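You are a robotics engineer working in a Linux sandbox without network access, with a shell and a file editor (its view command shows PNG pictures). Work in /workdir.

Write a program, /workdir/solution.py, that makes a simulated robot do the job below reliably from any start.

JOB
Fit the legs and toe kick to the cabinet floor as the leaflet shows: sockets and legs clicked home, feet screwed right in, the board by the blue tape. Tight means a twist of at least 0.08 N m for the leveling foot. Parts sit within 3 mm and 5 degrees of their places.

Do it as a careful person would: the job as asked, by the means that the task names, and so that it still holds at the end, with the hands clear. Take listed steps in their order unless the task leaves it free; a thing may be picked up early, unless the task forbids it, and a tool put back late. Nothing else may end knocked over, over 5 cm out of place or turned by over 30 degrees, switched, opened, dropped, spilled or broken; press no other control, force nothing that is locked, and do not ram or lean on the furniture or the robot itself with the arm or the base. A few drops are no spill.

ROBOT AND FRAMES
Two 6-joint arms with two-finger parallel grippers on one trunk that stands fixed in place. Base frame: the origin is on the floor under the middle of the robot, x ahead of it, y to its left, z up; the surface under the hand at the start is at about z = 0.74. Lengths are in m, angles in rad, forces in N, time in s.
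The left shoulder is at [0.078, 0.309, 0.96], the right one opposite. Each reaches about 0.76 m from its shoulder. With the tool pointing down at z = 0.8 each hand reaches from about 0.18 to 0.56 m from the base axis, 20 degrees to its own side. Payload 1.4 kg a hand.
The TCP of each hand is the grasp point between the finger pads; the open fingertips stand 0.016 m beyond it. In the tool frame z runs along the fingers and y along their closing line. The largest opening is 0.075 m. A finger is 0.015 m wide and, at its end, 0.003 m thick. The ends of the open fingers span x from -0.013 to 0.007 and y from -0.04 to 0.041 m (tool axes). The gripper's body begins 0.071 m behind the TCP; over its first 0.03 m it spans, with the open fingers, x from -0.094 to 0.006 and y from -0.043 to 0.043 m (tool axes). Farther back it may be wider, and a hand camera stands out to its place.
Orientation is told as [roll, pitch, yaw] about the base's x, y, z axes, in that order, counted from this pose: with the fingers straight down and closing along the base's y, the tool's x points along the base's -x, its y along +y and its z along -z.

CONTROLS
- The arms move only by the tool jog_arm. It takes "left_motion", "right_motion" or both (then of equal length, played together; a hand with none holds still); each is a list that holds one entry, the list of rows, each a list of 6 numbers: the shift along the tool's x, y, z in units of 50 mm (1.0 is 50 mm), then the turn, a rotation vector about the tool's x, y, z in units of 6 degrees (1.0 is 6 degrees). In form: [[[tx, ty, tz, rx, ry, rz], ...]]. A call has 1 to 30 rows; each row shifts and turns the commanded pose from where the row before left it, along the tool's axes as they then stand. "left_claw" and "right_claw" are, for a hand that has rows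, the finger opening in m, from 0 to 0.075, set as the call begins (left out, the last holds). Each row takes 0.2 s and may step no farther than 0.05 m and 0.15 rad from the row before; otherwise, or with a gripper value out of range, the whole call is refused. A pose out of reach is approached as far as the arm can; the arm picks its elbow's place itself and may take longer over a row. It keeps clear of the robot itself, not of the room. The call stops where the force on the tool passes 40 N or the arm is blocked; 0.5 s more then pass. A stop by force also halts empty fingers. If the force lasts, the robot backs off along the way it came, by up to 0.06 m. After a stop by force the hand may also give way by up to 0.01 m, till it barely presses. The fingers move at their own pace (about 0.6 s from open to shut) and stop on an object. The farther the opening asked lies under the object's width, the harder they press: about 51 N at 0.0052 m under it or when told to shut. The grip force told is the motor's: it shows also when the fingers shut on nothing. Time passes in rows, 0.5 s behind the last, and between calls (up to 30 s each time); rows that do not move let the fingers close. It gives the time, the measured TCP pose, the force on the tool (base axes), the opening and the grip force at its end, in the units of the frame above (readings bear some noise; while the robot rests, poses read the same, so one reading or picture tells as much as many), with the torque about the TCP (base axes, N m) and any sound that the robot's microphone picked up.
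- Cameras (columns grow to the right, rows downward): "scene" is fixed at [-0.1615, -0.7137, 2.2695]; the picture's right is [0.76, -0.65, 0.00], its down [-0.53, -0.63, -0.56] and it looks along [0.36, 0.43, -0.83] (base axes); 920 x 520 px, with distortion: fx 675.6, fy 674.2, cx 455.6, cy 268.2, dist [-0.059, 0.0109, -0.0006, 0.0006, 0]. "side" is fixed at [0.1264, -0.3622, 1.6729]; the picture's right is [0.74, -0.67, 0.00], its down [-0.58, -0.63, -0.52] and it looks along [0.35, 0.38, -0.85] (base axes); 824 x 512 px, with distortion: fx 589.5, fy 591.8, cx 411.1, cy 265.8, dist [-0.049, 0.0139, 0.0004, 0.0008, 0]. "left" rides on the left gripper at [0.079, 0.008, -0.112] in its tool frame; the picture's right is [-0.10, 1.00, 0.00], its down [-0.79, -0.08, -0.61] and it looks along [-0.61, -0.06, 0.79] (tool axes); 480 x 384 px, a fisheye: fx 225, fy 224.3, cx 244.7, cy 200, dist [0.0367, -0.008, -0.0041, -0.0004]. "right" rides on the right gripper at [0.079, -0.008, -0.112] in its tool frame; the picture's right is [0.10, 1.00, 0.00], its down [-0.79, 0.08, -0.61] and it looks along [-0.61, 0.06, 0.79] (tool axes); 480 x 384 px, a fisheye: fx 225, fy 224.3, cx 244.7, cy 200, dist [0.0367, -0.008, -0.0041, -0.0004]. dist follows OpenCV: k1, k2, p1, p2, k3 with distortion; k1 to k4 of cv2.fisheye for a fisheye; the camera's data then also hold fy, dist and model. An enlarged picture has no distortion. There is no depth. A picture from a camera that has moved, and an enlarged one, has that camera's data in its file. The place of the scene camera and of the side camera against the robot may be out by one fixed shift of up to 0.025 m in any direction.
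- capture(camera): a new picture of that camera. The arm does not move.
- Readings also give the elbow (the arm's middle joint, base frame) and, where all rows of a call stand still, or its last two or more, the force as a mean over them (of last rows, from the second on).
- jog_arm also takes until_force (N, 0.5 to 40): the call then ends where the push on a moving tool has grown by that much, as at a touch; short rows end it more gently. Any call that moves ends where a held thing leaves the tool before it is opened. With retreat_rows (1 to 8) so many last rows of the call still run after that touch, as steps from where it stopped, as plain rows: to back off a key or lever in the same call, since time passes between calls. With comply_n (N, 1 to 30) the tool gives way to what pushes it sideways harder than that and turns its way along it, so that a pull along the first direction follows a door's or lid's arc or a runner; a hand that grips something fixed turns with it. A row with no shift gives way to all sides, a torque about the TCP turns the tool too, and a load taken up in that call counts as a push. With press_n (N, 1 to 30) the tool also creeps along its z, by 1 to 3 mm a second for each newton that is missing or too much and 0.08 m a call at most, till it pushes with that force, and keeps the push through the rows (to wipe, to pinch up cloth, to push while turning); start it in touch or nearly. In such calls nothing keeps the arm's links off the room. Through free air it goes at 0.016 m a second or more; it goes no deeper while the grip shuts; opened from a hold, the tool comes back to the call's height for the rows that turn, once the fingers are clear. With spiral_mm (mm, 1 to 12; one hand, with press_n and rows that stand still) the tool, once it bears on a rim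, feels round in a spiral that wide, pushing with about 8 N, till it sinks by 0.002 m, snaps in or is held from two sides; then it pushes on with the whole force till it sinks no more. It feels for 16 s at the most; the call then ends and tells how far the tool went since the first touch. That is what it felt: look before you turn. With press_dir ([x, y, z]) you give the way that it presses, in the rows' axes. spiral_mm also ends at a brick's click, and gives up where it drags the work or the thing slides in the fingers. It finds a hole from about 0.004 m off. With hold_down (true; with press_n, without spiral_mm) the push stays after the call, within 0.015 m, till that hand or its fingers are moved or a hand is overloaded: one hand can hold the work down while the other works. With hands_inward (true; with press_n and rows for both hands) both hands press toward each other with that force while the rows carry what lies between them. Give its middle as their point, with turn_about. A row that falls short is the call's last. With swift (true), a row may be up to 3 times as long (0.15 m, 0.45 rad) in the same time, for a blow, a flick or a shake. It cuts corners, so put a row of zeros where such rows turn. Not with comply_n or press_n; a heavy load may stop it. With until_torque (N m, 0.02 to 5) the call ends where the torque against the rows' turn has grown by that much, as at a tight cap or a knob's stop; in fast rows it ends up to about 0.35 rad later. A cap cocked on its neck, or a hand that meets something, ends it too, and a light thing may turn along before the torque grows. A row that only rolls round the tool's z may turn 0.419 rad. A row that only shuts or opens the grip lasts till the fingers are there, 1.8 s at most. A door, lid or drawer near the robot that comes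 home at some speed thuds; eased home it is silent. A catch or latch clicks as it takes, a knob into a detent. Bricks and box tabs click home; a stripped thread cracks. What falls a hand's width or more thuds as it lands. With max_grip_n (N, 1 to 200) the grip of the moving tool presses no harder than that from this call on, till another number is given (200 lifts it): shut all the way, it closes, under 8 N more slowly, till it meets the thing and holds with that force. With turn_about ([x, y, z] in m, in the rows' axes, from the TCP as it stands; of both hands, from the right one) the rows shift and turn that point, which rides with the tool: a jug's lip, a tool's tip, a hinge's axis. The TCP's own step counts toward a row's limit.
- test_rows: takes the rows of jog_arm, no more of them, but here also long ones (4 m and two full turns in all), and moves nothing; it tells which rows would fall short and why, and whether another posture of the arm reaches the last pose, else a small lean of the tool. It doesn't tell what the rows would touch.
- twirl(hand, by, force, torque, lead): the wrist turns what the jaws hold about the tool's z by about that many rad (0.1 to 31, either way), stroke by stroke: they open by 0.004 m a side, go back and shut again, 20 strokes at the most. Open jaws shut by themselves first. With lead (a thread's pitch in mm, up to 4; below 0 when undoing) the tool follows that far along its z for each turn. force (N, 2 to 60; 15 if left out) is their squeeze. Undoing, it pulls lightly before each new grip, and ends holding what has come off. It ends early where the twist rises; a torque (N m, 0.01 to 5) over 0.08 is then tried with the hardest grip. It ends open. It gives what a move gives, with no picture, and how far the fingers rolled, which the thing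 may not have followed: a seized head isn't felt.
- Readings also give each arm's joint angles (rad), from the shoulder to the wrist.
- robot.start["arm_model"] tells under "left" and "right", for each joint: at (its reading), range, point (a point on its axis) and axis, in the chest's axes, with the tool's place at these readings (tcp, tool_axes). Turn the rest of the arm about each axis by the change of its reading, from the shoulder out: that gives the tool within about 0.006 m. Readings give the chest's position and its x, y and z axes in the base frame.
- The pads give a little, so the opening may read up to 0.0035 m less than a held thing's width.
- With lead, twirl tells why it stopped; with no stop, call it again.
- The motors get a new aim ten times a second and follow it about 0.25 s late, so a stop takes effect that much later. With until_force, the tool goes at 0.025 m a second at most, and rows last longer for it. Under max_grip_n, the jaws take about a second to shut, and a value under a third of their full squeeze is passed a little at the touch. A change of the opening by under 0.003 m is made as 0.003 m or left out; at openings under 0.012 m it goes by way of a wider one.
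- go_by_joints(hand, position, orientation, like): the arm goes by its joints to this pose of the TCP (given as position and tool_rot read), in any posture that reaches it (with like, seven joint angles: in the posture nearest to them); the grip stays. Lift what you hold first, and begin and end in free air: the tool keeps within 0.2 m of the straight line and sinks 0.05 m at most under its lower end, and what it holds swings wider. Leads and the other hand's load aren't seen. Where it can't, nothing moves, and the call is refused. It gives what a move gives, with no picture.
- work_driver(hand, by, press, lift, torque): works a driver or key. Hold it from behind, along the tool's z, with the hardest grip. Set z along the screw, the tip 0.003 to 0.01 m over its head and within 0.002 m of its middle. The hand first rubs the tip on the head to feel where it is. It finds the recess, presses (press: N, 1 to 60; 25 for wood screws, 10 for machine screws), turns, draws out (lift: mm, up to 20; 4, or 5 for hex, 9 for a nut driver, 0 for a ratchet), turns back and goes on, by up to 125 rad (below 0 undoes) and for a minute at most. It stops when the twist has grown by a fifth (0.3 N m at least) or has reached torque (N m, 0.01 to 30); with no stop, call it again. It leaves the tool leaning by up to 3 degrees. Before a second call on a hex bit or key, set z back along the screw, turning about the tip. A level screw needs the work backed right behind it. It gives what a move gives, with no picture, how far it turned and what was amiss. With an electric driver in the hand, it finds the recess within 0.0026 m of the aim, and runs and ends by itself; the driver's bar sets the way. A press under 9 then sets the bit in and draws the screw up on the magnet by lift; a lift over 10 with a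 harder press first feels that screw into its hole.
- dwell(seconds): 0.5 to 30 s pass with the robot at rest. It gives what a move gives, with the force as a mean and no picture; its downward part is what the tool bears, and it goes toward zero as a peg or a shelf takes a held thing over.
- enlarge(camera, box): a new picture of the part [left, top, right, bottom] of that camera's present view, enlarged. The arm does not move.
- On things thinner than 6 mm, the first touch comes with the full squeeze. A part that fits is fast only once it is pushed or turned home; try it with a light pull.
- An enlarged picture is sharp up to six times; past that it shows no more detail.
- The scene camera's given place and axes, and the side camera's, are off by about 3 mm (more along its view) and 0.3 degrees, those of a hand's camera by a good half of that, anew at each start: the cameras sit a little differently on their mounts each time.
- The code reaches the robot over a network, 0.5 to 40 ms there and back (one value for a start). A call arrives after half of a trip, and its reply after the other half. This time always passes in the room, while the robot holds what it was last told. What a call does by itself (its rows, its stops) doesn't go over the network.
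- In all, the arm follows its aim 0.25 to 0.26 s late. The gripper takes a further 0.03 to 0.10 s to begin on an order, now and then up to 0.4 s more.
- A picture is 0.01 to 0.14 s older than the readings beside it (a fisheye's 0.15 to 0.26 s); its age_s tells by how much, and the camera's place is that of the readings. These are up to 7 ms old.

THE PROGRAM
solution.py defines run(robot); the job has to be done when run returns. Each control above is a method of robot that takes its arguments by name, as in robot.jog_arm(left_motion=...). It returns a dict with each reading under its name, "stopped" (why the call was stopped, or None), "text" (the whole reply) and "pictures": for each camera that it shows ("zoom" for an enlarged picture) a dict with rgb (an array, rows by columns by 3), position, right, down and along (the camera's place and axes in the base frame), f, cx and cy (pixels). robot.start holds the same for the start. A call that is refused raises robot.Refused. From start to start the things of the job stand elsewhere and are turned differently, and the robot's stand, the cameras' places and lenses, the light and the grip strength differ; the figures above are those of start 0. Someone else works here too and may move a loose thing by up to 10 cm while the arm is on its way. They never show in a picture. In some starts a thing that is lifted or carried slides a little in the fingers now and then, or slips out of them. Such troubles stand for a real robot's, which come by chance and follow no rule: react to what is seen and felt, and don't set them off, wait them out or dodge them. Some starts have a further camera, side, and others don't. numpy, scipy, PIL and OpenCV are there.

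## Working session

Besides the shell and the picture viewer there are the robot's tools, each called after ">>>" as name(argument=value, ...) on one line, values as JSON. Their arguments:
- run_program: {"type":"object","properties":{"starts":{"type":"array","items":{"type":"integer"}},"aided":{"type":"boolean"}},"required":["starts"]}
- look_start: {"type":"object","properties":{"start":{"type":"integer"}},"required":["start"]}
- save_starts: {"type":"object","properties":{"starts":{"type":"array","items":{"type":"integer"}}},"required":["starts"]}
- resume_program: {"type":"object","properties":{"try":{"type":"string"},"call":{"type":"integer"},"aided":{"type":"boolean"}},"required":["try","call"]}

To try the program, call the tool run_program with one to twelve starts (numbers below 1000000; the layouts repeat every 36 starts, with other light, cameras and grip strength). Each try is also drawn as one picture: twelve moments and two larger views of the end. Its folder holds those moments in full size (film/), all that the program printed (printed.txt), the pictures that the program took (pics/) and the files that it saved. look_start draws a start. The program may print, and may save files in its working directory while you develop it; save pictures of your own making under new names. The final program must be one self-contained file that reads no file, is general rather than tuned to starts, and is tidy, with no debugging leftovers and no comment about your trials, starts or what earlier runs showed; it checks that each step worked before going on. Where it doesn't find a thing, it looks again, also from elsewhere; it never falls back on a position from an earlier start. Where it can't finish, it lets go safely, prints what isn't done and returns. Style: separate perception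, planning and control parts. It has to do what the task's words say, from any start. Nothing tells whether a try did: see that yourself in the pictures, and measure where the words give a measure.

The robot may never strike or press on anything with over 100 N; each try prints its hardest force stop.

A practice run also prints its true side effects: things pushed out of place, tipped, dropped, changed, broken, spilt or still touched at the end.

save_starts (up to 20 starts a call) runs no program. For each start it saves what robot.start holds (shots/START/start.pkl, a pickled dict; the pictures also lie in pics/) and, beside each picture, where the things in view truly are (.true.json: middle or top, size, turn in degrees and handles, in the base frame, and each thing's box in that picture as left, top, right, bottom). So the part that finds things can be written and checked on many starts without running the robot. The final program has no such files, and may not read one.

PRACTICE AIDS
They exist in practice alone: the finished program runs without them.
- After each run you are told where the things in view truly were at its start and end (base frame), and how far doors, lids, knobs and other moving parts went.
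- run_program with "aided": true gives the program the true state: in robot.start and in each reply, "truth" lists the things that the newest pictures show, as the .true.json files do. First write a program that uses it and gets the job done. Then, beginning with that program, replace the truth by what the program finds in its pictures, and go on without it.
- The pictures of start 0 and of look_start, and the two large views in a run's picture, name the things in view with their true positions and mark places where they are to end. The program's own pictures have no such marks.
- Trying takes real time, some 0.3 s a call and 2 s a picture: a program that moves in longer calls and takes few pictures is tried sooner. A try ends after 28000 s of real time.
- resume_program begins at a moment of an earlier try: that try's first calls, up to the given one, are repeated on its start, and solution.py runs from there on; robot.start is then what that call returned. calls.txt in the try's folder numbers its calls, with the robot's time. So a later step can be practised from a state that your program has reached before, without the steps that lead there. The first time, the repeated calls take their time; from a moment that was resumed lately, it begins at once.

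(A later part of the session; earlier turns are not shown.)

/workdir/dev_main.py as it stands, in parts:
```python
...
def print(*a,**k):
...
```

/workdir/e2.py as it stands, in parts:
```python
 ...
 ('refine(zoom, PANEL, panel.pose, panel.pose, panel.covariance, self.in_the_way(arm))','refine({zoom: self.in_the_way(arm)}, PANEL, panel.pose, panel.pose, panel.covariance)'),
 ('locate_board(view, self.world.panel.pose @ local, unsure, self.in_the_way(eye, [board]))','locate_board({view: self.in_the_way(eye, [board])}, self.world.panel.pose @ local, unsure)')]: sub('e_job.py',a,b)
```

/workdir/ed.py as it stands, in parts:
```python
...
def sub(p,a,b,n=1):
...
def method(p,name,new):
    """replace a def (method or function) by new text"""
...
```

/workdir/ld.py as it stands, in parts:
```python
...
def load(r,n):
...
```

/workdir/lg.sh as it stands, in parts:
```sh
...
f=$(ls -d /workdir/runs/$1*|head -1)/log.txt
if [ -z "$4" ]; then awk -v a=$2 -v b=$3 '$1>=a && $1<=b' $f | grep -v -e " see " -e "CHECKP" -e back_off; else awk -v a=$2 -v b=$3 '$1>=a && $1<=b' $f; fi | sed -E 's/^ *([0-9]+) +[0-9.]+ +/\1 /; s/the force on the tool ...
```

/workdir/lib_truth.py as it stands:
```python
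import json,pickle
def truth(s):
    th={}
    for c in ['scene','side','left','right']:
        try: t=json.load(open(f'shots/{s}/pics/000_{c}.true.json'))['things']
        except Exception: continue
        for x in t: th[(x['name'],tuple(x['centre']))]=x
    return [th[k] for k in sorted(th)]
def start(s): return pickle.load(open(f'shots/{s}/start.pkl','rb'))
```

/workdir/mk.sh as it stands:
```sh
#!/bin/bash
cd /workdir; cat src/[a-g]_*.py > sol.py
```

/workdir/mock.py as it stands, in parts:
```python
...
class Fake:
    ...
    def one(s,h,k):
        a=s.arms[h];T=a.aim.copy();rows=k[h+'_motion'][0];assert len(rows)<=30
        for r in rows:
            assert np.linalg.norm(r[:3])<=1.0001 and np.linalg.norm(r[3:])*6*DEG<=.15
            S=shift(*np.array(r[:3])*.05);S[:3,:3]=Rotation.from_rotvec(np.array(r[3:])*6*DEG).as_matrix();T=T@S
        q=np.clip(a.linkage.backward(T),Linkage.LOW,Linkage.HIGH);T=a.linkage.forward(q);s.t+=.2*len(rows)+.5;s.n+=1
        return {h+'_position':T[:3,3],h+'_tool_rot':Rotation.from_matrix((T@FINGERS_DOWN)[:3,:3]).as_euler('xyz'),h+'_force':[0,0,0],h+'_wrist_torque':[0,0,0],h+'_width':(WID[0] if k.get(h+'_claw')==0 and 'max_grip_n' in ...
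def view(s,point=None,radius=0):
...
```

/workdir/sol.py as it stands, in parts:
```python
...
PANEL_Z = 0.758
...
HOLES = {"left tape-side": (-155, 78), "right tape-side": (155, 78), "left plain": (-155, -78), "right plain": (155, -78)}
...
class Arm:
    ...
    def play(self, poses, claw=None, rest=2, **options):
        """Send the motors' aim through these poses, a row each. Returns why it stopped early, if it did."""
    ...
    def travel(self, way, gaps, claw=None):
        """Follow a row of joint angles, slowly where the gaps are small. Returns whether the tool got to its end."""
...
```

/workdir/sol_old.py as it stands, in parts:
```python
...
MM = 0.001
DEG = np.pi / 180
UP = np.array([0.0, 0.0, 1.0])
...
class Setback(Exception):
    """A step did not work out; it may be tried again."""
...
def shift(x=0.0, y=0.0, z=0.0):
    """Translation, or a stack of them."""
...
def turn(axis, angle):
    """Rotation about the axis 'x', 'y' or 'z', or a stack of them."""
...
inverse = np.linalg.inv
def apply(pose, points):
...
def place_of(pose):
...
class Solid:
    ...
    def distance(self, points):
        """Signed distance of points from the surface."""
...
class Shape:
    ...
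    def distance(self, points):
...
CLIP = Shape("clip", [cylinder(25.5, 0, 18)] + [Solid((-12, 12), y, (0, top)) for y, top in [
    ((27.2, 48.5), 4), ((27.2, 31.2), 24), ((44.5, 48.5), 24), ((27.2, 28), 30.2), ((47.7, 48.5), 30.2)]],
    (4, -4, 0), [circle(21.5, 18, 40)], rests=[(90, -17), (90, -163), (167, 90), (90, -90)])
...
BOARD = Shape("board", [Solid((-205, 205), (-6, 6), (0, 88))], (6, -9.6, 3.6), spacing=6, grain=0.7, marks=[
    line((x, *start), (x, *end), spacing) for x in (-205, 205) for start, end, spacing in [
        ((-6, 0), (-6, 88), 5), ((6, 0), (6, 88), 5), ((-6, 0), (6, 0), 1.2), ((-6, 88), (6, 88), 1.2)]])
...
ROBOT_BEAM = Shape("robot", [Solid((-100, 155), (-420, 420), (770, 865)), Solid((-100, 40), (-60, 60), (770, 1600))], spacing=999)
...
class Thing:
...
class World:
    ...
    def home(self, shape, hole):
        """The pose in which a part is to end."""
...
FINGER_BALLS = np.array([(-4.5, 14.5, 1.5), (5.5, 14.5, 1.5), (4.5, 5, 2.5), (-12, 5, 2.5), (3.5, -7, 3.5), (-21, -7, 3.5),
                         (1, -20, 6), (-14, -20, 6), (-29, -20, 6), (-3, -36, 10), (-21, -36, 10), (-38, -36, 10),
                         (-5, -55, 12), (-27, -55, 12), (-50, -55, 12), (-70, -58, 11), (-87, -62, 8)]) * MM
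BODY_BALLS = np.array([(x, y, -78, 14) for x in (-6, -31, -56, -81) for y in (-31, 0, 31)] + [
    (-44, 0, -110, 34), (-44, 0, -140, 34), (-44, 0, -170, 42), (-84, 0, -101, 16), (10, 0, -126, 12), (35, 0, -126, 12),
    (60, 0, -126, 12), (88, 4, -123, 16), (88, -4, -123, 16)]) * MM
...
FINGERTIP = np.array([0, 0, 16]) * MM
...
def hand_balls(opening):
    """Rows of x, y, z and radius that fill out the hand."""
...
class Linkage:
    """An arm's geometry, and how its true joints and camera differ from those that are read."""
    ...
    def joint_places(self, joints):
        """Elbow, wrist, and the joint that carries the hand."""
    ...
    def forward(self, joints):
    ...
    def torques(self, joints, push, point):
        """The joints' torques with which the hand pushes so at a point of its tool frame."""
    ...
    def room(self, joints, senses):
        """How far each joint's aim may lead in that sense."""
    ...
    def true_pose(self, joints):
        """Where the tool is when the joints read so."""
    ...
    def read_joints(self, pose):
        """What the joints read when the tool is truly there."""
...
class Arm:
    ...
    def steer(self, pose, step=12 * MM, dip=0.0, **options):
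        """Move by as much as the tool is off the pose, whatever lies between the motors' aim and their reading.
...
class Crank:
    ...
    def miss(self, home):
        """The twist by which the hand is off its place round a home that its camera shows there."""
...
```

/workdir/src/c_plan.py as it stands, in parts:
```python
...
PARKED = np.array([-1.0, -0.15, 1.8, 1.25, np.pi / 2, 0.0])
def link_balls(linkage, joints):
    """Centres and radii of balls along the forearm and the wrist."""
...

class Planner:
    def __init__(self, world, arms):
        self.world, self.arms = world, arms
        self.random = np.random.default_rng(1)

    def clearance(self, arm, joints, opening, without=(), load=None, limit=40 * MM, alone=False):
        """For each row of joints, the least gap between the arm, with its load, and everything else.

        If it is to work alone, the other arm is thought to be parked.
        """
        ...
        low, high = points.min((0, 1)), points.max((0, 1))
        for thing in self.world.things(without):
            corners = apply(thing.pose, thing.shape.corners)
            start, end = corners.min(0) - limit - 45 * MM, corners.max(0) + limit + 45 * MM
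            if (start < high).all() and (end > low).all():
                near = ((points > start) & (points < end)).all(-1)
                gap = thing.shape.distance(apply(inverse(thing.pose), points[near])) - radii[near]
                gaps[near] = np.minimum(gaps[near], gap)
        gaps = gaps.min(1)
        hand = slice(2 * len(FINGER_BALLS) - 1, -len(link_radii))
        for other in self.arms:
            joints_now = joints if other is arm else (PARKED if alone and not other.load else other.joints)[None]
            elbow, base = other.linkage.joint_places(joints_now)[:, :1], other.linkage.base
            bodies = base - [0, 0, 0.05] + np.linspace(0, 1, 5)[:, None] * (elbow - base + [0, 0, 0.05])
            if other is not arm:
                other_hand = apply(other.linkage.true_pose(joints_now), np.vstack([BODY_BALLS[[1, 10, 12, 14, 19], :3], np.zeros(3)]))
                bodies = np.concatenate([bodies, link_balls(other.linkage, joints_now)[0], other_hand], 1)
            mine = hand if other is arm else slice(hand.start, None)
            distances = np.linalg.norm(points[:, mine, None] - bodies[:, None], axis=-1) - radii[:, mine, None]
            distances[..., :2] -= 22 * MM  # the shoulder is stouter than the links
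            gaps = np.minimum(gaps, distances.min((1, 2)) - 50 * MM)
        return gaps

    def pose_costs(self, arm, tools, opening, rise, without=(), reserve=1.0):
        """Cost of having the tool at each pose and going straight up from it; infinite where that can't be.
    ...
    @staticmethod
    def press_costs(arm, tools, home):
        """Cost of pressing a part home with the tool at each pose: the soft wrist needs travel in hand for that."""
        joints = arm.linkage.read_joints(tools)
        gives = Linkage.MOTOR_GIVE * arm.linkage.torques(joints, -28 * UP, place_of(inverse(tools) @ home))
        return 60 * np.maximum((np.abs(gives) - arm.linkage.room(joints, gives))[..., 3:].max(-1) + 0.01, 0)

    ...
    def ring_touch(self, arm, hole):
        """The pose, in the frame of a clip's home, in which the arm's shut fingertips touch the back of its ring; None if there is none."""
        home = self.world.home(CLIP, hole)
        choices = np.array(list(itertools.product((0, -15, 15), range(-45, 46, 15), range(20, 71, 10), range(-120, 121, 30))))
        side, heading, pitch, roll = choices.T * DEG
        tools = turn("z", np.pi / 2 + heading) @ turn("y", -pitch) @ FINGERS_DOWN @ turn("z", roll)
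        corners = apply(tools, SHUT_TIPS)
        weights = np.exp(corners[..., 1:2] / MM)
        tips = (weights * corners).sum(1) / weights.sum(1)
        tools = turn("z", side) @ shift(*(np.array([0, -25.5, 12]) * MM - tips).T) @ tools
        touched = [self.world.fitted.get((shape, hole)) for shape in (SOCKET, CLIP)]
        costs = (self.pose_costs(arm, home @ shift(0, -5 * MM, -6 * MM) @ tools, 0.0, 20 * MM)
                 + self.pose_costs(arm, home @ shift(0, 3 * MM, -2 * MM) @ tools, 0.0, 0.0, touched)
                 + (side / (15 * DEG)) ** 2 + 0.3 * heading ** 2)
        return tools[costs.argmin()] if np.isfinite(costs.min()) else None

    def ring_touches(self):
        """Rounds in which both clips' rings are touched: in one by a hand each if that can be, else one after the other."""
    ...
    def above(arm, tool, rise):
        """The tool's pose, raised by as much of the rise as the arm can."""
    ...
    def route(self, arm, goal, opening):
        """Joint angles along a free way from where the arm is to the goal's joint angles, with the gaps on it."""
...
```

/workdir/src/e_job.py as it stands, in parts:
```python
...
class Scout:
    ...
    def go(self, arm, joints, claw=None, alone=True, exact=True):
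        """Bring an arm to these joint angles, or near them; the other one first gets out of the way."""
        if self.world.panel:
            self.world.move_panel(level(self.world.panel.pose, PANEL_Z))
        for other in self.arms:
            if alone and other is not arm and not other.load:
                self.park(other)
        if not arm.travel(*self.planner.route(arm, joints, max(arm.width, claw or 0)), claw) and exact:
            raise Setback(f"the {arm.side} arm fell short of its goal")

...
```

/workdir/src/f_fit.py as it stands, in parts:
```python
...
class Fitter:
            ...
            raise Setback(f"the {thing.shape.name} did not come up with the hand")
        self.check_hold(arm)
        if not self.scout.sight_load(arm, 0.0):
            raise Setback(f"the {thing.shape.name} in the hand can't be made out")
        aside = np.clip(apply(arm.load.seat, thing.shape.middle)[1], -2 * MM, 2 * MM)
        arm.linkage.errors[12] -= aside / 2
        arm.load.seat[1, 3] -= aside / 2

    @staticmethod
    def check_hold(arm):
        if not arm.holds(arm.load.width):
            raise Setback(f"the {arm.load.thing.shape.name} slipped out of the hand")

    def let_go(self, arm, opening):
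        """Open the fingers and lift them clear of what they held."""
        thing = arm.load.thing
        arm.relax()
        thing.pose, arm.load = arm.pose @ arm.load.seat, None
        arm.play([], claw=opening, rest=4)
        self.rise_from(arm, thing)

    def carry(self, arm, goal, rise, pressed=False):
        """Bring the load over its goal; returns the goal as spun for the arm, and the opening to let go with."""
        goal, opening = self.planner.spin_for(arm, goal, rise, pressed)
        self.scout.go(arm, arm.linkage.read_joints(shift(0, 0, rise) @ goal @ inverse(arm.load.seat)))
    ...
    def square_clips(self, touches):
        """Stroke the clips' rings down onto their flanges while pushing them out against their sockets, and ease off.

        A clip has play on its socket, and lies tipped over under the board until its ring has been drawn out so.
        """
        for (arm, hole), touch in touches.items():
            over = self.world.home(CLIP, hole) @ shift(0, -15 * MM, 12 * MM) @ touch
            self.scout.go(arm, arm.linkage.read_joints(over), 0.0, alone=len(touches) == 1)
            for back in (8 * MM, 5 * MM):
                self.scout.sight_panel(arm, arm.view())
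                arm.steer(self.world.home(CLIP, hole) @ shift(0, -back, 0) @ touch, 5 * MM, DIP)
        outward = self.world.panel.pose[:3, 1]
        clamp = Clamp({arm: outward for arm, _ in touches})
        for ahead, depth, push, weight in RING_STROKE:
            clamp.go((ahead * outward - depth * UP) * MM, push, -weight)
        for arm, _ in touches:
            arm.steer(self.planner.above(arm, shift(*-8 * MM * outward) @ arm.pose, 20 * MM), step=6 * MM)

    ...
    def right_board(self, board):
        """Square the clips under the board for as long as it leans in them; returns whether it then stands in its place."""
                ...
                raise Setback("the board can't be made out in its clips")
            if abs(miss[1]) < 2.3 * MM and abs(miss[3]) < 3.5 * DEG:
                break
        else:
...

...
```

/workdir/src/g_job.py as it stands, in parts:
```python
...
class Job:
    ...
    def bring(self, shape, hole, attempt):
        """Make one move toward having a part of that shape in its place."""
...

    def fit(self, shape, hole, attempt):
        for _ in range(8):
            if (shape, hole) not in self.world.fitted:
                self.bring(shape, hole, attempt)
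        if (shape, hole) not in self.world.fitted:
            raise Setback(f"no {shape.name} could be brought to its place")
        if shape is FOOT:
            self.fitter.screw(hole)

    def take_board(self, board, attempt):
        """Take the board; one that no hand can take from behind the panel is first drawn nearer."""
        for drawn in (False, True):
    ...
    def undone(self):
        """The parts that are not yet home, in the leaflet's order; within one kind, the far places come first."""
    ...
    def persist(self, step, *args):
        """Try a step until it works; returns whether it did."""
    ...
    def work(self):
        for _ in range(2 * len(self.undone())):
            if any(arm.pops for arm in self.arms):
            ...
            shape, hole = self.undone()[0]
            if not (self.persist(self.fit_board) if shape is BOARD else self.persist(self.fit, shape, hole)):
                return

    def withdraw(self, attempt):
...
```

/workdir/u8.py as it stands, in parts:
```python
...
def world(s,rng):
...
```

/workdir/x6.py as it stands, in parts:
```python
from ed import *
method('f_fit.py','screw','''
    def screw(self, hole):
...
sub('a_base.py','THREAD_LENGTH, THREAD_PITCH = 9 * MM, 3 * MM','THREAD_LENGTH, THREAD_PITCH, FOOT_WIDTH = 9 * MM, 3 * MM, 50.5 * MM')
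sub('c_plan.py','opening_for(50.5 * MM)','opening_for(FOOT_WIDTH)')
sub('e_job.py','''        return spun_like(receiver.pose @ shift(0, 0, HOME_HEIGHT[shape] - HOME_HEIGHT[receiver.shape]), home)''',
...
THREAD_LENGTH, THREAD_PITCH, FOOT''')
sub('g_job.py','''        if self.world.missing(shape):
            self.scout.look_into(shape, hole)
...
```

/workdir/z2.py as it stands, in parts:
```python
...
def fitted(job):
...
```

View /workdir/v/a.png

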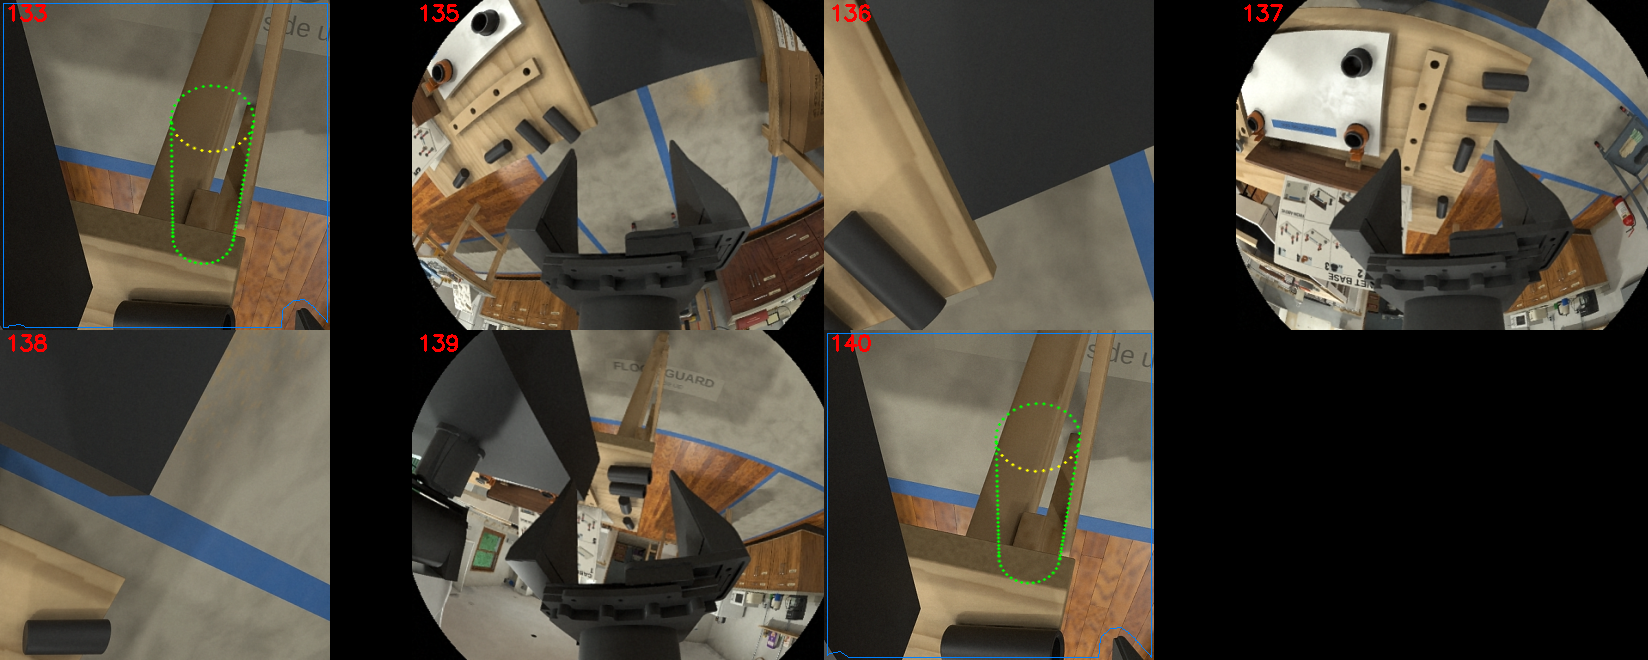

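```bash
cd /workdir; python - <<'E'
from ed import *
# L
method('g_job.py','fit','''
    def fit(self, shape, hole, attempt):
        for _ in range(8):
            self.bring(shape, hole, attempt)
            if (shape, hole) in self.world.fitted:
                return
        raise Setback(f"no {shape.name} could be brought to its place")

    def screw(self, hole, attempt):
        self.fitter.screw(hole)
''')
sub('g_job.py','''            if not (self.persist(self.fit_board) if shape is BOARD else self.persist(self.fit, shape, hole)):
                return
''','''            step = [self.fit_board] if shape is BOARD else [self.screw, hole] if (shape, hole) in self.world.fitted else [self.fit, shape, hole]
            if not self.persist(*step):
                return
''')
sub('g_job.py','range(2 * len(self.undone()))','range(3 * len(self.undone()))')
# J
sub('c_plan.py','''class Planner:
''','''def upper_arm_gaps(linkage, joints, points, radii):
    """For each row of joints, the least gap between an upper arm and that row of balls."""
    shoulder = linkage.base - 50 * MM * UP
    centres = shoulder + np.linspace(0, 1, 5)[:, None] * (linkage.joint_places(joints)[..., :1, :] - shoulder)
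    distances = np.linalg.norm(points[..., None, :] - centres[..., None, :, :], axis=-1) - np.array([72, 72, 50, 50, 50]) * MM
    return (distances.min(-1) - radii).min(-1)


def own_gaps(linkage, joints, opening):
    """How far the hand is from where the robot holds it back from its trunk or its upper arm; for that it goes by its readings."""
    balls, body = hand_balls(opening), slice(2 * len(FINGER_BALLS) - 1, None)
    points = apply(linkage.forward(joints), balls[:, :3])
    return np.minimum((ROBOT_BEAM.distance(points) - balls[:, 3]).min(-1) - 9 * MM,
                      upper_arm_gaps(linkage, joints, points[..., body, :], balls[body, 3]) - 2 * MM)


class Planner:
''')
sub('c_plan.py','''        gaps = gaps.min(1)
        hand = slice(2 * len(FINGER_BALLS) - 1, -len(link_radii))
        for other in self.arms:
            joints_now = joints if other is arm else (PARKED if alone and not other.load else other.joints)[None]
            elbow, base = other.linkage.joint_places(joints_now)[:, :1], other.linkage.base
            bodies = base - [0, 0, 0.05] + np.linspace(0, 1, 5)[:, None] * (elbow - base + [0, 0, 0.05])
            if other is not arm:
                other_hand = apply(other.linkage.true_pose(joints_now), np.vstack([BODY_BALLS[[1, 10, 12, 14, 19], :3], np.zeros(3)]))
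                bodies = np.concatenate([bodies, link_balls(other.linkage, joints_now)[0], other_hand], 1)
            mine = hand if other is arm else slice(hand.start, None)
            distances = np.linalg.norm(points[:, mine, None] - bodies[:, None], axis=-1) - radii[:, mine, None]
            distances[..., :2] -= 22 * MM  # the shoulder is stouter than the links
            gaps = np.minimum(gaps, distances.min((1, 2)) - 50 * MM)
        return gaps
''','''        points, radii = (values[:, 2 * len(FINGER_BALLS) - 1:] for values in (points, radii))
        other = next(other for other in self.arms if other is not arm)
        posture = PARKED if alone and not other.load else other.joints
        other_hand = apply(other.linkage.true_pose(posture), np.vstack([BODY_BALLS[[1, 10, 12, 14, 19], :3], np.zeros(3)]))
        distances = np.linalg.norm(points[:, :, None] - np.vstack([link_balls(other.linkage, posture)[0], other_hand]), axis=-1)
        return np.min([gaps.min(1), own_gaps(arm.linkage, joints, opening),
                       upper_arm_gaps(arm.linkage, joints, points[:, :-len(link_radii)], radii[:, :-len(link_radii)]),
                       upper_arm_gaps(other.linkage, posture, points, radii), (distances.min(2) - radii).min(1) - 50 * MM], 0)
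''')
method('c_plan.py','press_costs','''
    @staticmethod
    def press_costs(arm, tools, home):
        """Cost of pressing a part home with the tool at each pose: the motors' aim leads far in the soft wrist, and needs room for that."""
        joints = arm.linkage.read_joints(tools)
        gives = Linkage.MOTOR_GIVE * arm.linkage.torques(joints, -28 * UP, place_of(inverse(tools) @ home))
        lacking = (np.abs(gives) - arm.linkage.room(joints, gives))[..., 3:].max(-1) + 0.01
        return 60 * np.maximum(lacking, 0) + np.maximum(4 * MM - own_gaps(arm.linkage, joints + gives, 40 * MM), 0) / (3 * MM)
''')
# C
sub('c_plan.py','''        costs = (self.pose_costs(arm, home @ shift(0, -5 * MM, -6 * MM) @ tools, 0.0, 20 * MM)
                 + self.pose_costs(arm, home @ shift(0, 3 * MM, -2 * MM) @ tools, 0.0, 0.0, touched)
''','''        costs = (sum(self.pose_costs(arm, home @ shift(0, -back * MM, -6 * MM) @ tools, 0.0, 20 * MM) for back in (5, 15))
                 + self.pose_costs(arm, home @ shift(0, 3 * MM, -2 * MM) @ tools, 0.0, 0.0, touched)
''')
sub('f_fit.py','shift(0, -15 * MM, 12 * MM) @ touch','shift(0, -13 * MM, 13 * MM) @ touch')
sub('f_fit.py','''            arm.steer(self.planner.above(arm, shift(*-8 * MM * outward) @ arm.pose, 20 * MM), step=6 * MM)''','''            arm.steer(self.planner.above(arm, arm.pose, 20 * MM), step=6 * MM)''')
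sub('f_fit.py','if abs(miss[1]) < 2.3 * MM and abs(miss[3]) < 3.5 * DEG:','if abs(miss[1]) < (2.3 + 0.2 * count) * MM and abs(miss[3]) < 3.5 * DEG:')
E
sed -i "s/(WID\[0\] if k.get(h+'_claw')==0 and 'max_grip_n' in k else k.get(h+'_claw',a.width))/k.get(h+'_claw',a.width)/" mock.py
./mk.sh; awk 'length>140{print FILENAME": "FNR": "length}' src/*.py
cat > k5.py <<'E'
from ld import *
import sol_old
np.set_printoptions(precision=2,suppress=True,linewidth=160)
for r,n,m in (('063_start191',1224,1259),('063_start198',1400,1395),('063_start195',1330,1317),('063_start187',1806,1800),('063_start181',1371,1340),('063_start190',1502,1470)):
    job=load(r,n);W=job.world
    for a in job.arms:
        a.load=None;a.joints=PARKED.copy();a.width=.075
    W.loose=[Thing(BOARD,W.home(BOARD,None)@turn('x',-7*DEG))];W.fitted.pop((BOARD,None),None)
    for T in job.planner.ring_touches():
        for (arm,hole),touch in T.items():
            H=W.home(CLIP,hole);J=arm.linkage.read_joints(H@shift(0,-13*MM,13*MM)@touch)
            way,g=job.planner.route(arm,J,.075 if 0 else arm.width)
            g0=job.planner.clearance(arm,way,0.0);tip=apply(inverse(H),apply(arm.linkage.true_pose(way),FINGERTIP[None])[:,0])
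            print(r[-3:],arm.side,hole[:5],'axis',touch[:3,2],'gap end %.1f'%(g[-1]/MM),'min %.1f'%(g.min()/MM),'shut',(g0[-14:]/MM).round(0),'all',g0.min().round(4),len(way))
            arm.joints=J;arm.width=0.
        for a in job.arms: a.joints=PARKED.copy();a.width=.075
E
python k5.py
```

```text
src/g_job.py: 141: 144
191 left left  axis [ 0.25  0.43 -0.87] gap end -9.4 min -9.4 shut [40. 40. 40. 40. 40. 40. 36. 30. 25. 20. 16. 13. 11. 11.] all 0.0106 40
191 right right axis [-0.25  0.43 -0.87] gap end -12.6 min -12.6 shut [40. 40. 40. 40. 40. 40. 37. 35. 32. 28. 25. 22. 21. 15.] all 0.0148 85
198 left left  axis [-0.25  0.43 -0.87] gap end -9.5 min -9.5 shut [40. 40. 40. 40. 40. 37. 34. 29. 22. 17. 12. 10.  9. 11.] all 0.0092 70
198 right right axis [ 0.09  0.33 -0.94] gap end 1.3 min -2.2 shut [40. 40. 40. 40. 40. 40. 36. 33. 31. 26. 21. 17. 15. 15.] all 0.0148 86
195 left left  axis [ 0.25  0.43 -0.87] gap end -9.2 min -9.2 shut [40. 40. 40. 40. 40. 40. 40. 35. 29. 23. 18. 14. 12. 10.] all 0.0105 47
195 right right axis [-0.56  0.32 -0.77] gap end -7.7 min -7.7 shut [40. 40. 40. 40. 40. 40. 39. 38. 36. 36. 33. 27. 21. 15.] all 0.0147 79
187 left left  axis [-0.25  0.43 -0.87] gap end -9.7 min -9.7 shut [40. 40. 40. 37. 34. 31. 29. 24. 20. 16. 13. 11. 10. 11.] all 0.0105 55
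187 left right axis [-0.09  0.33 -0.94] gap end 0.2 min -3.2 shut [31. 24. 18. 13. 11. 11. 12. 13. 16. 17. 18. 19. 17. 13.] all 0.0111 88
181 left left  axis [ 0.25  0.43 -0.87] gap end -9.5 min -9.5 shut [40. 40. 40. 40. 40. 40. 38. 32. 26. 22. 17. 14. 11. 10.] all 0.0099 39
181 right right axis [-0.35  0.35 -0.87] gap end -13.0 min -13.0 shut [40. 40. 40. 40. 40. 40. 38. 35. 32. 30. 26. 23. 19. 15.] all 0.0154 82
190 left left  axis [ 0.25  0.43 -0.87] gap end -10.3 min -10.5 shut [40. 40. 40. 40. 40. 40. 40. 40. 37. 31. 25. 19. 14. 10.] all 0.0097 63
190 right right axis [ 0.25  0.43 -0.87] gap end -9.3 min -10.6 shut [28. 21. 17. 16. 13. 12. 12. 14. 15. 18. 19. 15. 12. 11.] all 0.0112 70
```

```bash
cd /workdir; python - <<'E'
from ed import *
sub('e_job.py','''        if not arm.travel(*self.planner.route(arm, joints, max(arm.width, claw or 0)), claw) and exact:''',
'''        if claw == 0 and min(self.planner.clearance(arm, arm.joints[None], width)[0] for width in (arm.width, claw)) > 15 * MM:
            arm.play([], claw, rest=4)  # so that the way can be planned for shut fingers
        if not arm.travel(*self.planner.route(arm, joints, max(arm.width, claw or 0)), claw) and exact:''')
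sub('g_job.py','''            step = [self.fit_board] if shape is BOARD else [self.screw, hole] if (shape, hole) in self.world.fitted else [self.fit, shape, hole]
            if not self.persist(*step):
                return
''','''            step = [self.screw, hole] if (shape, hole) in self.world.fitted else [self.fit, shape, hole]
            if not (self.persist(self.fit_board) if shape is BOARD else self.persist(*step)):
                return
''')
E
./mk.sh; sed -i 's/job.planner.route(arm,J,.075 if 0 else arm.width)/job.planner.route(arm,J,0.0)/' k5.py; python k5.py; (python mock.py "list(range(0,36,2))" 0 100 > /tmp/ma.txt 2>&1 & python mock.py "list(range(1,36,2))" 0 100 > /tmp/mb.txt 2>&1 &) ; sleep 420; cat /tmp/ma.txt /tmp/mb.txt
```

```text
191 left left  axis [ 0.25  0.43 -0.87] gap end 10.6 min 10.6 shut [40. 40. 40. 40. 40. 40. 40. 35. 29. 24. 19. 15. 12. 11.] all 0.0106 48
191 right right axis [-0.25  0.43 -0.87] gap end 14.8 min 14.8 shut [40. 40. 40. 40. 40. 40. 37. 35. 32. 28. 25. 22. 21. 15.] all 0.0148 85
198 left left  axis [-0.25  0.43 -0.87] gap end 10.7 min 9.2 shut [40. 40. 40. 40. 40. 37. 34. 29. 22. 17. 12. 10.  9. 11.] all 0.0092 70
198 right right axis [ 0.09  0.33 -0.94] gap end 14.8 min 14.8 shut [40. 40. 40. 40. 40. 40. 36. 33. 31. 26. 21. 17. 15. 15.] all 0.0148 84
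195 left left  axis [ 0.25  0.43 -0.87] gap end 10.5 min 10.5 shut [40. 40. 40. 40. 40. 40. 40. 38. 32. 26. 20. 16. 12. 10.] all 0.0105 57
195 right right axis [-0.56  0.32 -0.77] gap end 14.7 min 14.7 shut [40. 40. 40. 40. 40. 40. 39. 38. 36. 36. 33. 27. 21. 15.] all 0.0147 79
187 left left  axis [-0.25  0.43 -0.87] gap end 11.0 min 10.5 shut [40. 40. 40. 37. 34. 31. 29. 24. 20. 16. 13. 11. 10. 11.] all 0.0105 55
187 left right axis [-0.09  0.33 -0.94] gap end 13.4 min 13.4 shut [40. 40. 40. 40. 38. 34. 31. 29. 27. 25. 20. 16. 14. 13.] all 0.0134 67
181 left left  axis [ 0.25  0.43 -0.87] gap end 9.9 min 9.9 shut [40. 40. 40. 40. 40. 40. 39. 33. 28. 23. 18. 14. 12. 10.] all 0.0099 45
181 right right axis [-0.35  0.35 -0.87] gap end 15.4 min 15.4 shut [40. 40. 40. 40. 40. 40. 38. 35. 32. 30. 26. 23. 19. 15.] all 0.0154 82
190 left left  axis [ 0.25  0.43 -0.87] gap end 9.7 min 9.7 shut [40. 40. 40. 40. 40. 40. 40. 40. 37. 31. 25. 19. 14. 10.] all 0.0097 61
190 right right axis [ 0.25  0.43 -0.87] gap end 11.2 min 8.8 shut [40. 40. 40. 40. 40. 38. 36. 29. 22. 16. 11.  9.  9. 11.] all 0.0088 78
0 fit 15 n634 t1412 Pulll15/19 RAKE-legl40/80 RAKE-footr54/80 Bl x-0 p10 sk24 ln1 Bdraw Bl x0 p10 sk12 ln1 Bsqlr 83s
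2 fit 15 n567 t1236 Bl x0 p20 sk2 ln0 Bsqlr 64s
4 fit 15 n569 t1258 Bl x1 p10 sk0 ln0 Bsqlr 72s
6 fit 15 n574 t1279 Bl x-1 p0 sk0 ln0 Bsqlr 81s
8 fit 15 n625 t1388 Bl x-1 p20 sk16 ln1 Pulll10/26 Bdraw Bl x0 p10 sk8 ln0 Bsqlr 69s
1 fit 15 n603 t1308 Bl x1 p10 sk0 ln0 Bsqlr 111s
3 fit 15 n594 t1301 Bl x-30 p20 sk8 ln0 Bsqlr 109s
5 fit 15 n715 t1568 Pulll15/16 RAKE-clipr48/80 RAKE-footr66/35 RAKE-footr54/80 Bl x-30 p10 sk24 ln1 Bdraw Bl x-1 p20 sk12 ln1 Bsqlr 152s
```

```bash
cd /workdir; cat /tmp/ma.txt /tmp/mb.txt; pgrep -af mock.py; diff <(cat src/[a-g]_*.py) sol.py | head -5; ls -d src_bak* | tail -3
```

```text
0 fit 15 n634 t1412 Pulll15/19 RAKE-legl40/80 RAKE-footr54/80 Bl x-0 p10 sk24 ln1 Bdraw Bl x0 p10 sk12 ln1 Bsqlr 83s
2 fit 15 n567 t1236 Bl x0 p20 sk2 ln0 Bsqlr 64s
4 fit 15 n569 t1258 Bl x1 p10 sk0 ln0 Bsqlr 72s
6 fit 15 n574 t1279 Bl x-1 p0 sk0 ln0 Bsqlr 81s
8 fit 15 n625 t1388 Bl x-1 p20 sk16 ln1 Pulll10/26 Bdraw Bl x0 p10 sk8 ln0 Bsqlr 69s
10 fit 15 n638 t1426 Pulll30/38 Bl x-32 p20 sk28 ln3 Bdraw Bl x-61 p20 sk14 ln2 Bsqlr 79s
12 fit 15 n638 t1418 Bl x0 p10 sk12 ln1 Pulll15/12 Bdraw Bl x1 p10 sk4 ln0 Bsqlr 89s
14 fit 15 n551 t1200 Bl x1 p0 sk0 ln0 Bsqlr 43s
1 fit 15 n603 t1308 Bl x1 p10 sk0 ln0 Bsqlr 111s
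3 fit 15 n594 t1301 Bl x-30 p20 sk8 ln0 Bsqlr 109s
5 fit 15 n715 t1568 Pulll15/16 RAKE-clipr48/80 RAKE-footr66/35 RAKE-footr54/80 Bl x-30 p10 sk24 ln1 Bdraw Bl x-1 p20 sk12 ln1 Bsqlr 152s
7 fit 15 n611 t1321 RAKE-clipl48/55 RAKE-clipl40/35 Bl x1 p0 sk0 ln0 Bsql Bsql 125s
9 fit 15 n566 t1226 Bl x-0 p20 sk8 ln0 Bsqlr 80s
src_bak7
src_bak8
src_bak9
```

```bash
cd /workdir; cp -r src src_bak17; grep -e square_clips -e PRINT -e "gauge_left" -e "! " runs/063_start187/log.txt | awk '$1>1250' | sed -E 's/^ *([0-9]+) +[0-9.]+ +/\1 /' | grep -v square_clips | head -44 | cut -c1-130
```

```text
1385 gauge_left_board > [0.6 3.9 -0.9][-5.4 0.0 -0.0] T:board[-0.0 118.8 52.0] t6 y0
1398 gauge_left_board > [1.0 4.0 -1.2][-5.0 -0.0 -0.0] T:board[-0.7 119.5 52.0] t6 y0
1436 gauge_left_board > [1.1 3.2 -0.9][-3.7 -0.0 -0.0] T:board[-0.0 118.8 52.0] t4 y0
1474 gauge_left_board > [1.3 2.5 -0.9][-2.8 -0.0 -0.1] T:board[0.7 118.1 52.0] t3 y0
1513 gauge_left_board > [1.6 4.4 -1.1][-5.7 -0.1 -0.0] T:board[0.7 119.5 52.0] t6 y0
1513 PRINT Setback: the board leans in its clips.
1540 gauge_left_board > [1.7 4.3 -1.1][-5.6 -0.1 -0.0] T:board[0.7 119.5 52.0] t6 y0
1578 gauge_left_board > [1.6 3.1 -1.2][-4.1 0.0 -0.1] T:board[0.7 118.1 52.0] t5 y0
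1617 gauge_left_board > [1.8 3.1 -0.9][-3.6 -0.0 -0.1] T:board[0.7 118.1 52.0] t4 y0
1656 gauge_left_board > [2.2 4.4 -1.3][-5.8 -0.0 -0.0] T:board[1.4 120.2 52.0] t6 y1
1656 PRINT Setback: the board leans in its clips.
1683 gauge_left_board > [2.2 4.3 -1.3][-5.8 -0.0 0.0] T:board[1.4 120.2 52.0] t6 y1
1721 gauge_left_board > [2.1 4.1 -1.1][-5.4 -0.1 -0.0] T:board[0.7 119.5 52.0] t6 y0
1759 gauge_left_board > [2.3 3.6 -1.0][-4.6 0.0 -0.0] T:board[1.4 118.8 52.0] t5 y1
1796 gauge_left_board > [2.3 3.4 -0.9][-4.1 -0.0 -0.0] T:board[1.4 118.8 52.0] t5 y0
1796 PRINT Setback: the board leans in its clips.
1823 gauge_left_board > [2.3 3.3 -0.9][-4.1 -0.1 -0.0] T:board[1.4 118.8 52.0] t5 y0
1862 gauge_left_board > [2.4 4.2 -1.1][-5.4 -0.1 0.0] T:board[1.4 120.2 52.0] t6 y0
1900 gauge_left_board > [2.6 3.6 -1.0][-4.4 -0.0 -0.0] T:board[1.4 118.8 52.0] t5 y0
1939 gauge_left_board > [2.6 3.4 -1.0][-4.1 -0.0 -0.0] T:board[1.4 118.8 52.0] t5 y0
1939 PRINT Setback: the board leans in its clips.
1966 gauge_left_board > [2.7 3.4 -1.0][-4.2 -0.0 -0.0] T:board[1.4 118.8 52.0] t5 y0
2004 gauge_left_board > [2.8 3.4 -1.2][-4.2 0.0 -0.1] T:board[1.4 118.8 52.0] t5 y0
2042 gauge_left_board > [2.7 3.1 -0.9][-3.9 0.0 -0.0] T:board[1.4 118.8 52.0] t5 y0
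2081 gauge_left_board > [2.5 3.3 -1.2][-4.2 0.0 -0.1] T:board[1.4 118.8 52.0] t5 y0
2081 PRINT Setback: the board leans in its clips.
2108 gauge_left_board > [2.6 3.3 -1.2][-4.2 0.0 -0.1] T:board[1.4 118.8 52.0] t5 y0
2147 gauge_left_board > [2.3 4.2 -1.3][-5.5 -0.0 -0.0] T:board[1.4 120.2 52.0] t6 y0
2185 gauge_left_board > [2.4 3.5 -1.2][-4.5 0.0 -0.1] T:board[1.4 118.8 52.0] t5 y0
2223 gauge_left_board > [0.9 4.2 -1.3][-5.6 -0.0 -0.0] T:board[-0.0 120.2 52.0] t6 y0
2223 PRINT Setback: the board leans in its clips.
2250 gauge_left_board > [0.8 4.2 -1.3][-5.6 -0.0 -0.0] T:board[-0.0 120.2 52.0] t6 y0
2288 gauge_left_board > [1.0 3.1 -0.7][-3.8 -0.0 -0.0] T:board[-0.0 118.8 52.0] t5 y0
2326 gauge_left_board > [1.3 3.9 -1.3][-5.1 -0.0 -0.0] T:board[0.7 119.5 52.0] t6 y0
2364 gauge_left_board > [0.6 4.3 -1.4][-5.8 -0.0 -0.0] T:board[-0.0 120.2 52.0] t7 y0
2364 PRINT Setback: the board leans in its clips.
2391 gauge_left_board > [0.6 4.3 -1.3][-5.8 -0.0 -0.0] T:board[-0.0 120.2 52.0] t7 y0
2429 gauge_left_board > [0.8 4.4 -1.1][-5.7 -0.1 -0.0] T:board[-0.0 120.2 52.0] t6 y0
2468 gauge_left_board > [1.1 3.5 -1.0][-4.3 -0.0 -0.0] T:board[-0.0 118.8 52.0] t5 y0
2507 gauge_left_board > [1.1 3.7 -1.0][-4.5 -0.0 -0.0] T:board[-0.0 118.8 52.0] t5 y0
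2507 PRINT Setback: the board leans in its clips.
2514 PRINT Not done: the board.
```

```bash
cd /workdir; for d in runs/0[56]*; do n=$(grep -c square_clips $d/log.txt 2>/dev/null); if [ "$n" != "0" ] && [ -n "$n" ]; then s=${d##*start}; s=${s%%_*}; echo "${d#runs/} L$((s%36)) sq$n $(grep gauge_left $d/log.txt | tail -1 | sed -E 's/.*T://')"; fi; done
```

```text
052_start100 L28 sq1 board[-0.1 121.0 51.0] t6 y0
052_start72 L0 sq1 board[-1.3 122.0 51.0] t8 y0
052_start80 L8 sq1 board[0.5 119.7 52.0] t5 y0
052_start91 L19 sq1 board[1.0 117.0 53.0] t1 y0
056_start87 L15 sq1 board[1.0 117.0 52.0] t2 y-1
058_start116 L8 sq24 board[1.8 125.1 51.0] t11 y-1
058_start144 L0 sq20 board[1.1 123.0 51.0] t9 y-1
058_start172 L28 sq13 board[-1.0 126.0 51.0] t13 y0
058_start55 L19 sq18 board[1.7 121.3 52.0] t5 y0
059_start55 L19 sq3 board[0.7 120.2 52.0] t5 y0
062_start55 L19 sq2 board[-0.3 121.1 51.0] t8 y0
063_start181 L1 sq1 board[-1.0 117.0 53.0] t1 y0
063_start187 L7 sq48 board[-0.0 118.8 52.0] t5 y0
063_start190 L10 sq1 board[-0.1 116.3 53.0] t1 y0
063_start191 L11 sq19 board[2.0 123.0 51.0] t9 y0
063_start195 L15 sq19 board[-0.1 118.1 52.0] t2 y1
063_start198 L18 sq22 board[1.0 129.0 50.0] t14 y2
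063_start202 L22 sq1 board[2.0 116.0 53.0] t1 y0
063_start204 L24 sq1 board[-1.0 116.0 53.0] t1 y0
```

```bash
cd /workdir; cat > k6.py <<'E'
from ld import *
np.set_printoptions(precision=3,suppress=True,linewidth=160)
from lib_truth import truth
for s in range(36):
    f=[t for t in truth(s) if t['name']=='cabinet floor'][0];P=shift(*f['centre'][:2],PANEL_Z)@turn('z',f['yaw']*DEG)
    out=[]
    for h,y in (('left tape-side',.3),('right tape-side',-.3)):
        p=apply(P,np.r_[np.array(HOLES[h])-[0,26],17]*MM);out.append('%s d%.0f'%((p[:2]/MM).round(0),np.hypot(p[0]-.06,p[1]-y)/MM))
    print(s,np.array(f['centre'][:2]),f['yaw'],*out)
E
python k6.py; cat /tmp/ma.txt /tmp/mb.txt | tail -n +1 | grep -v "Bsqlr"
```

```text
0 [0.462 0.115] -92.0 [519. 268.] d460 [509. -42.] d518
1 [0.369 0.237] -89.0 [418. 393.] d370 [424.  83.] d528
2 [0.366 0.084] -88.0 [413. 241.] d358 [423. -69.] d431
3 [0.383 0.055] -87.0 [427. 213.] d377 [443. -97.] d433
4 [0.377 0.174] -96.0 [445. 323.] d386 [413.  14.] d472
5 [0.465 0.119] -90.0 [517. 274.] d458 [517. -36.] d528
6 [0.335 0.173] -87.0 [379. 331.] d320 [395.  21.] d464
7 [0.379 0.379] -44.0 [304. 524.] d331 [527. 309.] d767
8 [0.425 0.168] -97.0 [496. 316.] d436 [458.   8.] d503
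9 [0.376 0.076] -93.0 [436. 228.] d383 [420. -82.] d421
10 [0.479 0.01 ] -94.0 [542. 161.] d501 [ 520. -148.] d484
11 [0.38  0.276] -89.0 [429. 432.] d392 [435. 122.] d564
12 [0.435 0.168] -90.0 [487. 323.] d428 [487.  13.] d529
13 [0.367 0.072] -89.0 [416. 228.] d364 [422. -82.] d422
14 [0.375 0.202] -92.0 [432. 355.] d376 [422.  45.] d500
15 [0.496 0.189] -91.0 [551. 343.] d493 [545.  33.] d589
16 [0.371 0.066] -87.0 [415. 224.] d363 [431. -86.] d428
17 [0.223 0.473] -43.0 [145. 617.] d328 [372. 405.] d771
18 [0.493 0.105] -89.0 [542. 261.] d484 [548. -49.] d548
19 [0.431 0.075] -89.0 [480. 231.] d426 [486. -79.] d480
20 [0.434 0.18 ] -93.0 [494. 332.] d435 [478.  22.] d528
21 [0.474 0.074] -94.0 [537. 225.] d483 [515. -84.] d504
22 [0.421 0.059] -89.0 [470. 215.] d419 [476. -95.] d463
23 [0.471 0.154] -94.0 [534. 305.] d474 [512.  -4.] d540
24 [0.438 0.051] -90.0 [490. 206.] d440 [ 490. -104.] d473
25 [0.343 0.208] -89.0 [392. 364.] d338 [398.  54.] d489
26 [0.339 0.066] -93.0 [399. 218.] d349 [383. -92.] d384
27 [0.493 0.021] -89.0 [542. 177.] d498 [ 548. -133.] d515
28 [0.483 0.116] -89.0 [532. 272.] d473 [538. -38.] d545
29 [0.395 0.113] -90.0 [447. 268.] d388 [447. -42.] d465
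30 [0.369 0.162] -89.0 [418. 318.] d359 [424.   8.] d477
31 [0.349 0.085] -91.0 [404. 239.] d349 [398. -71.] d409
32 [0.358 0.203] -88.0 [405. 360.] d350 [415.  50.] d499
33 [0.382 0.101] -92.0 [439. 254.] d382 [429. -56.] d442
34 [0.384 0.281] -94.0 [447. 432.] d409 [425. 123.] d559
35 [0.431 0.076] -84.0 [467. 236.] d412 [499. -73.] d494
7 fit 15 n611 t1321 RAKE-clipl48/55 RAKE-clipl40/35 Bl x1 p0 sk0 ln0 Bsql Bsql 125s
```

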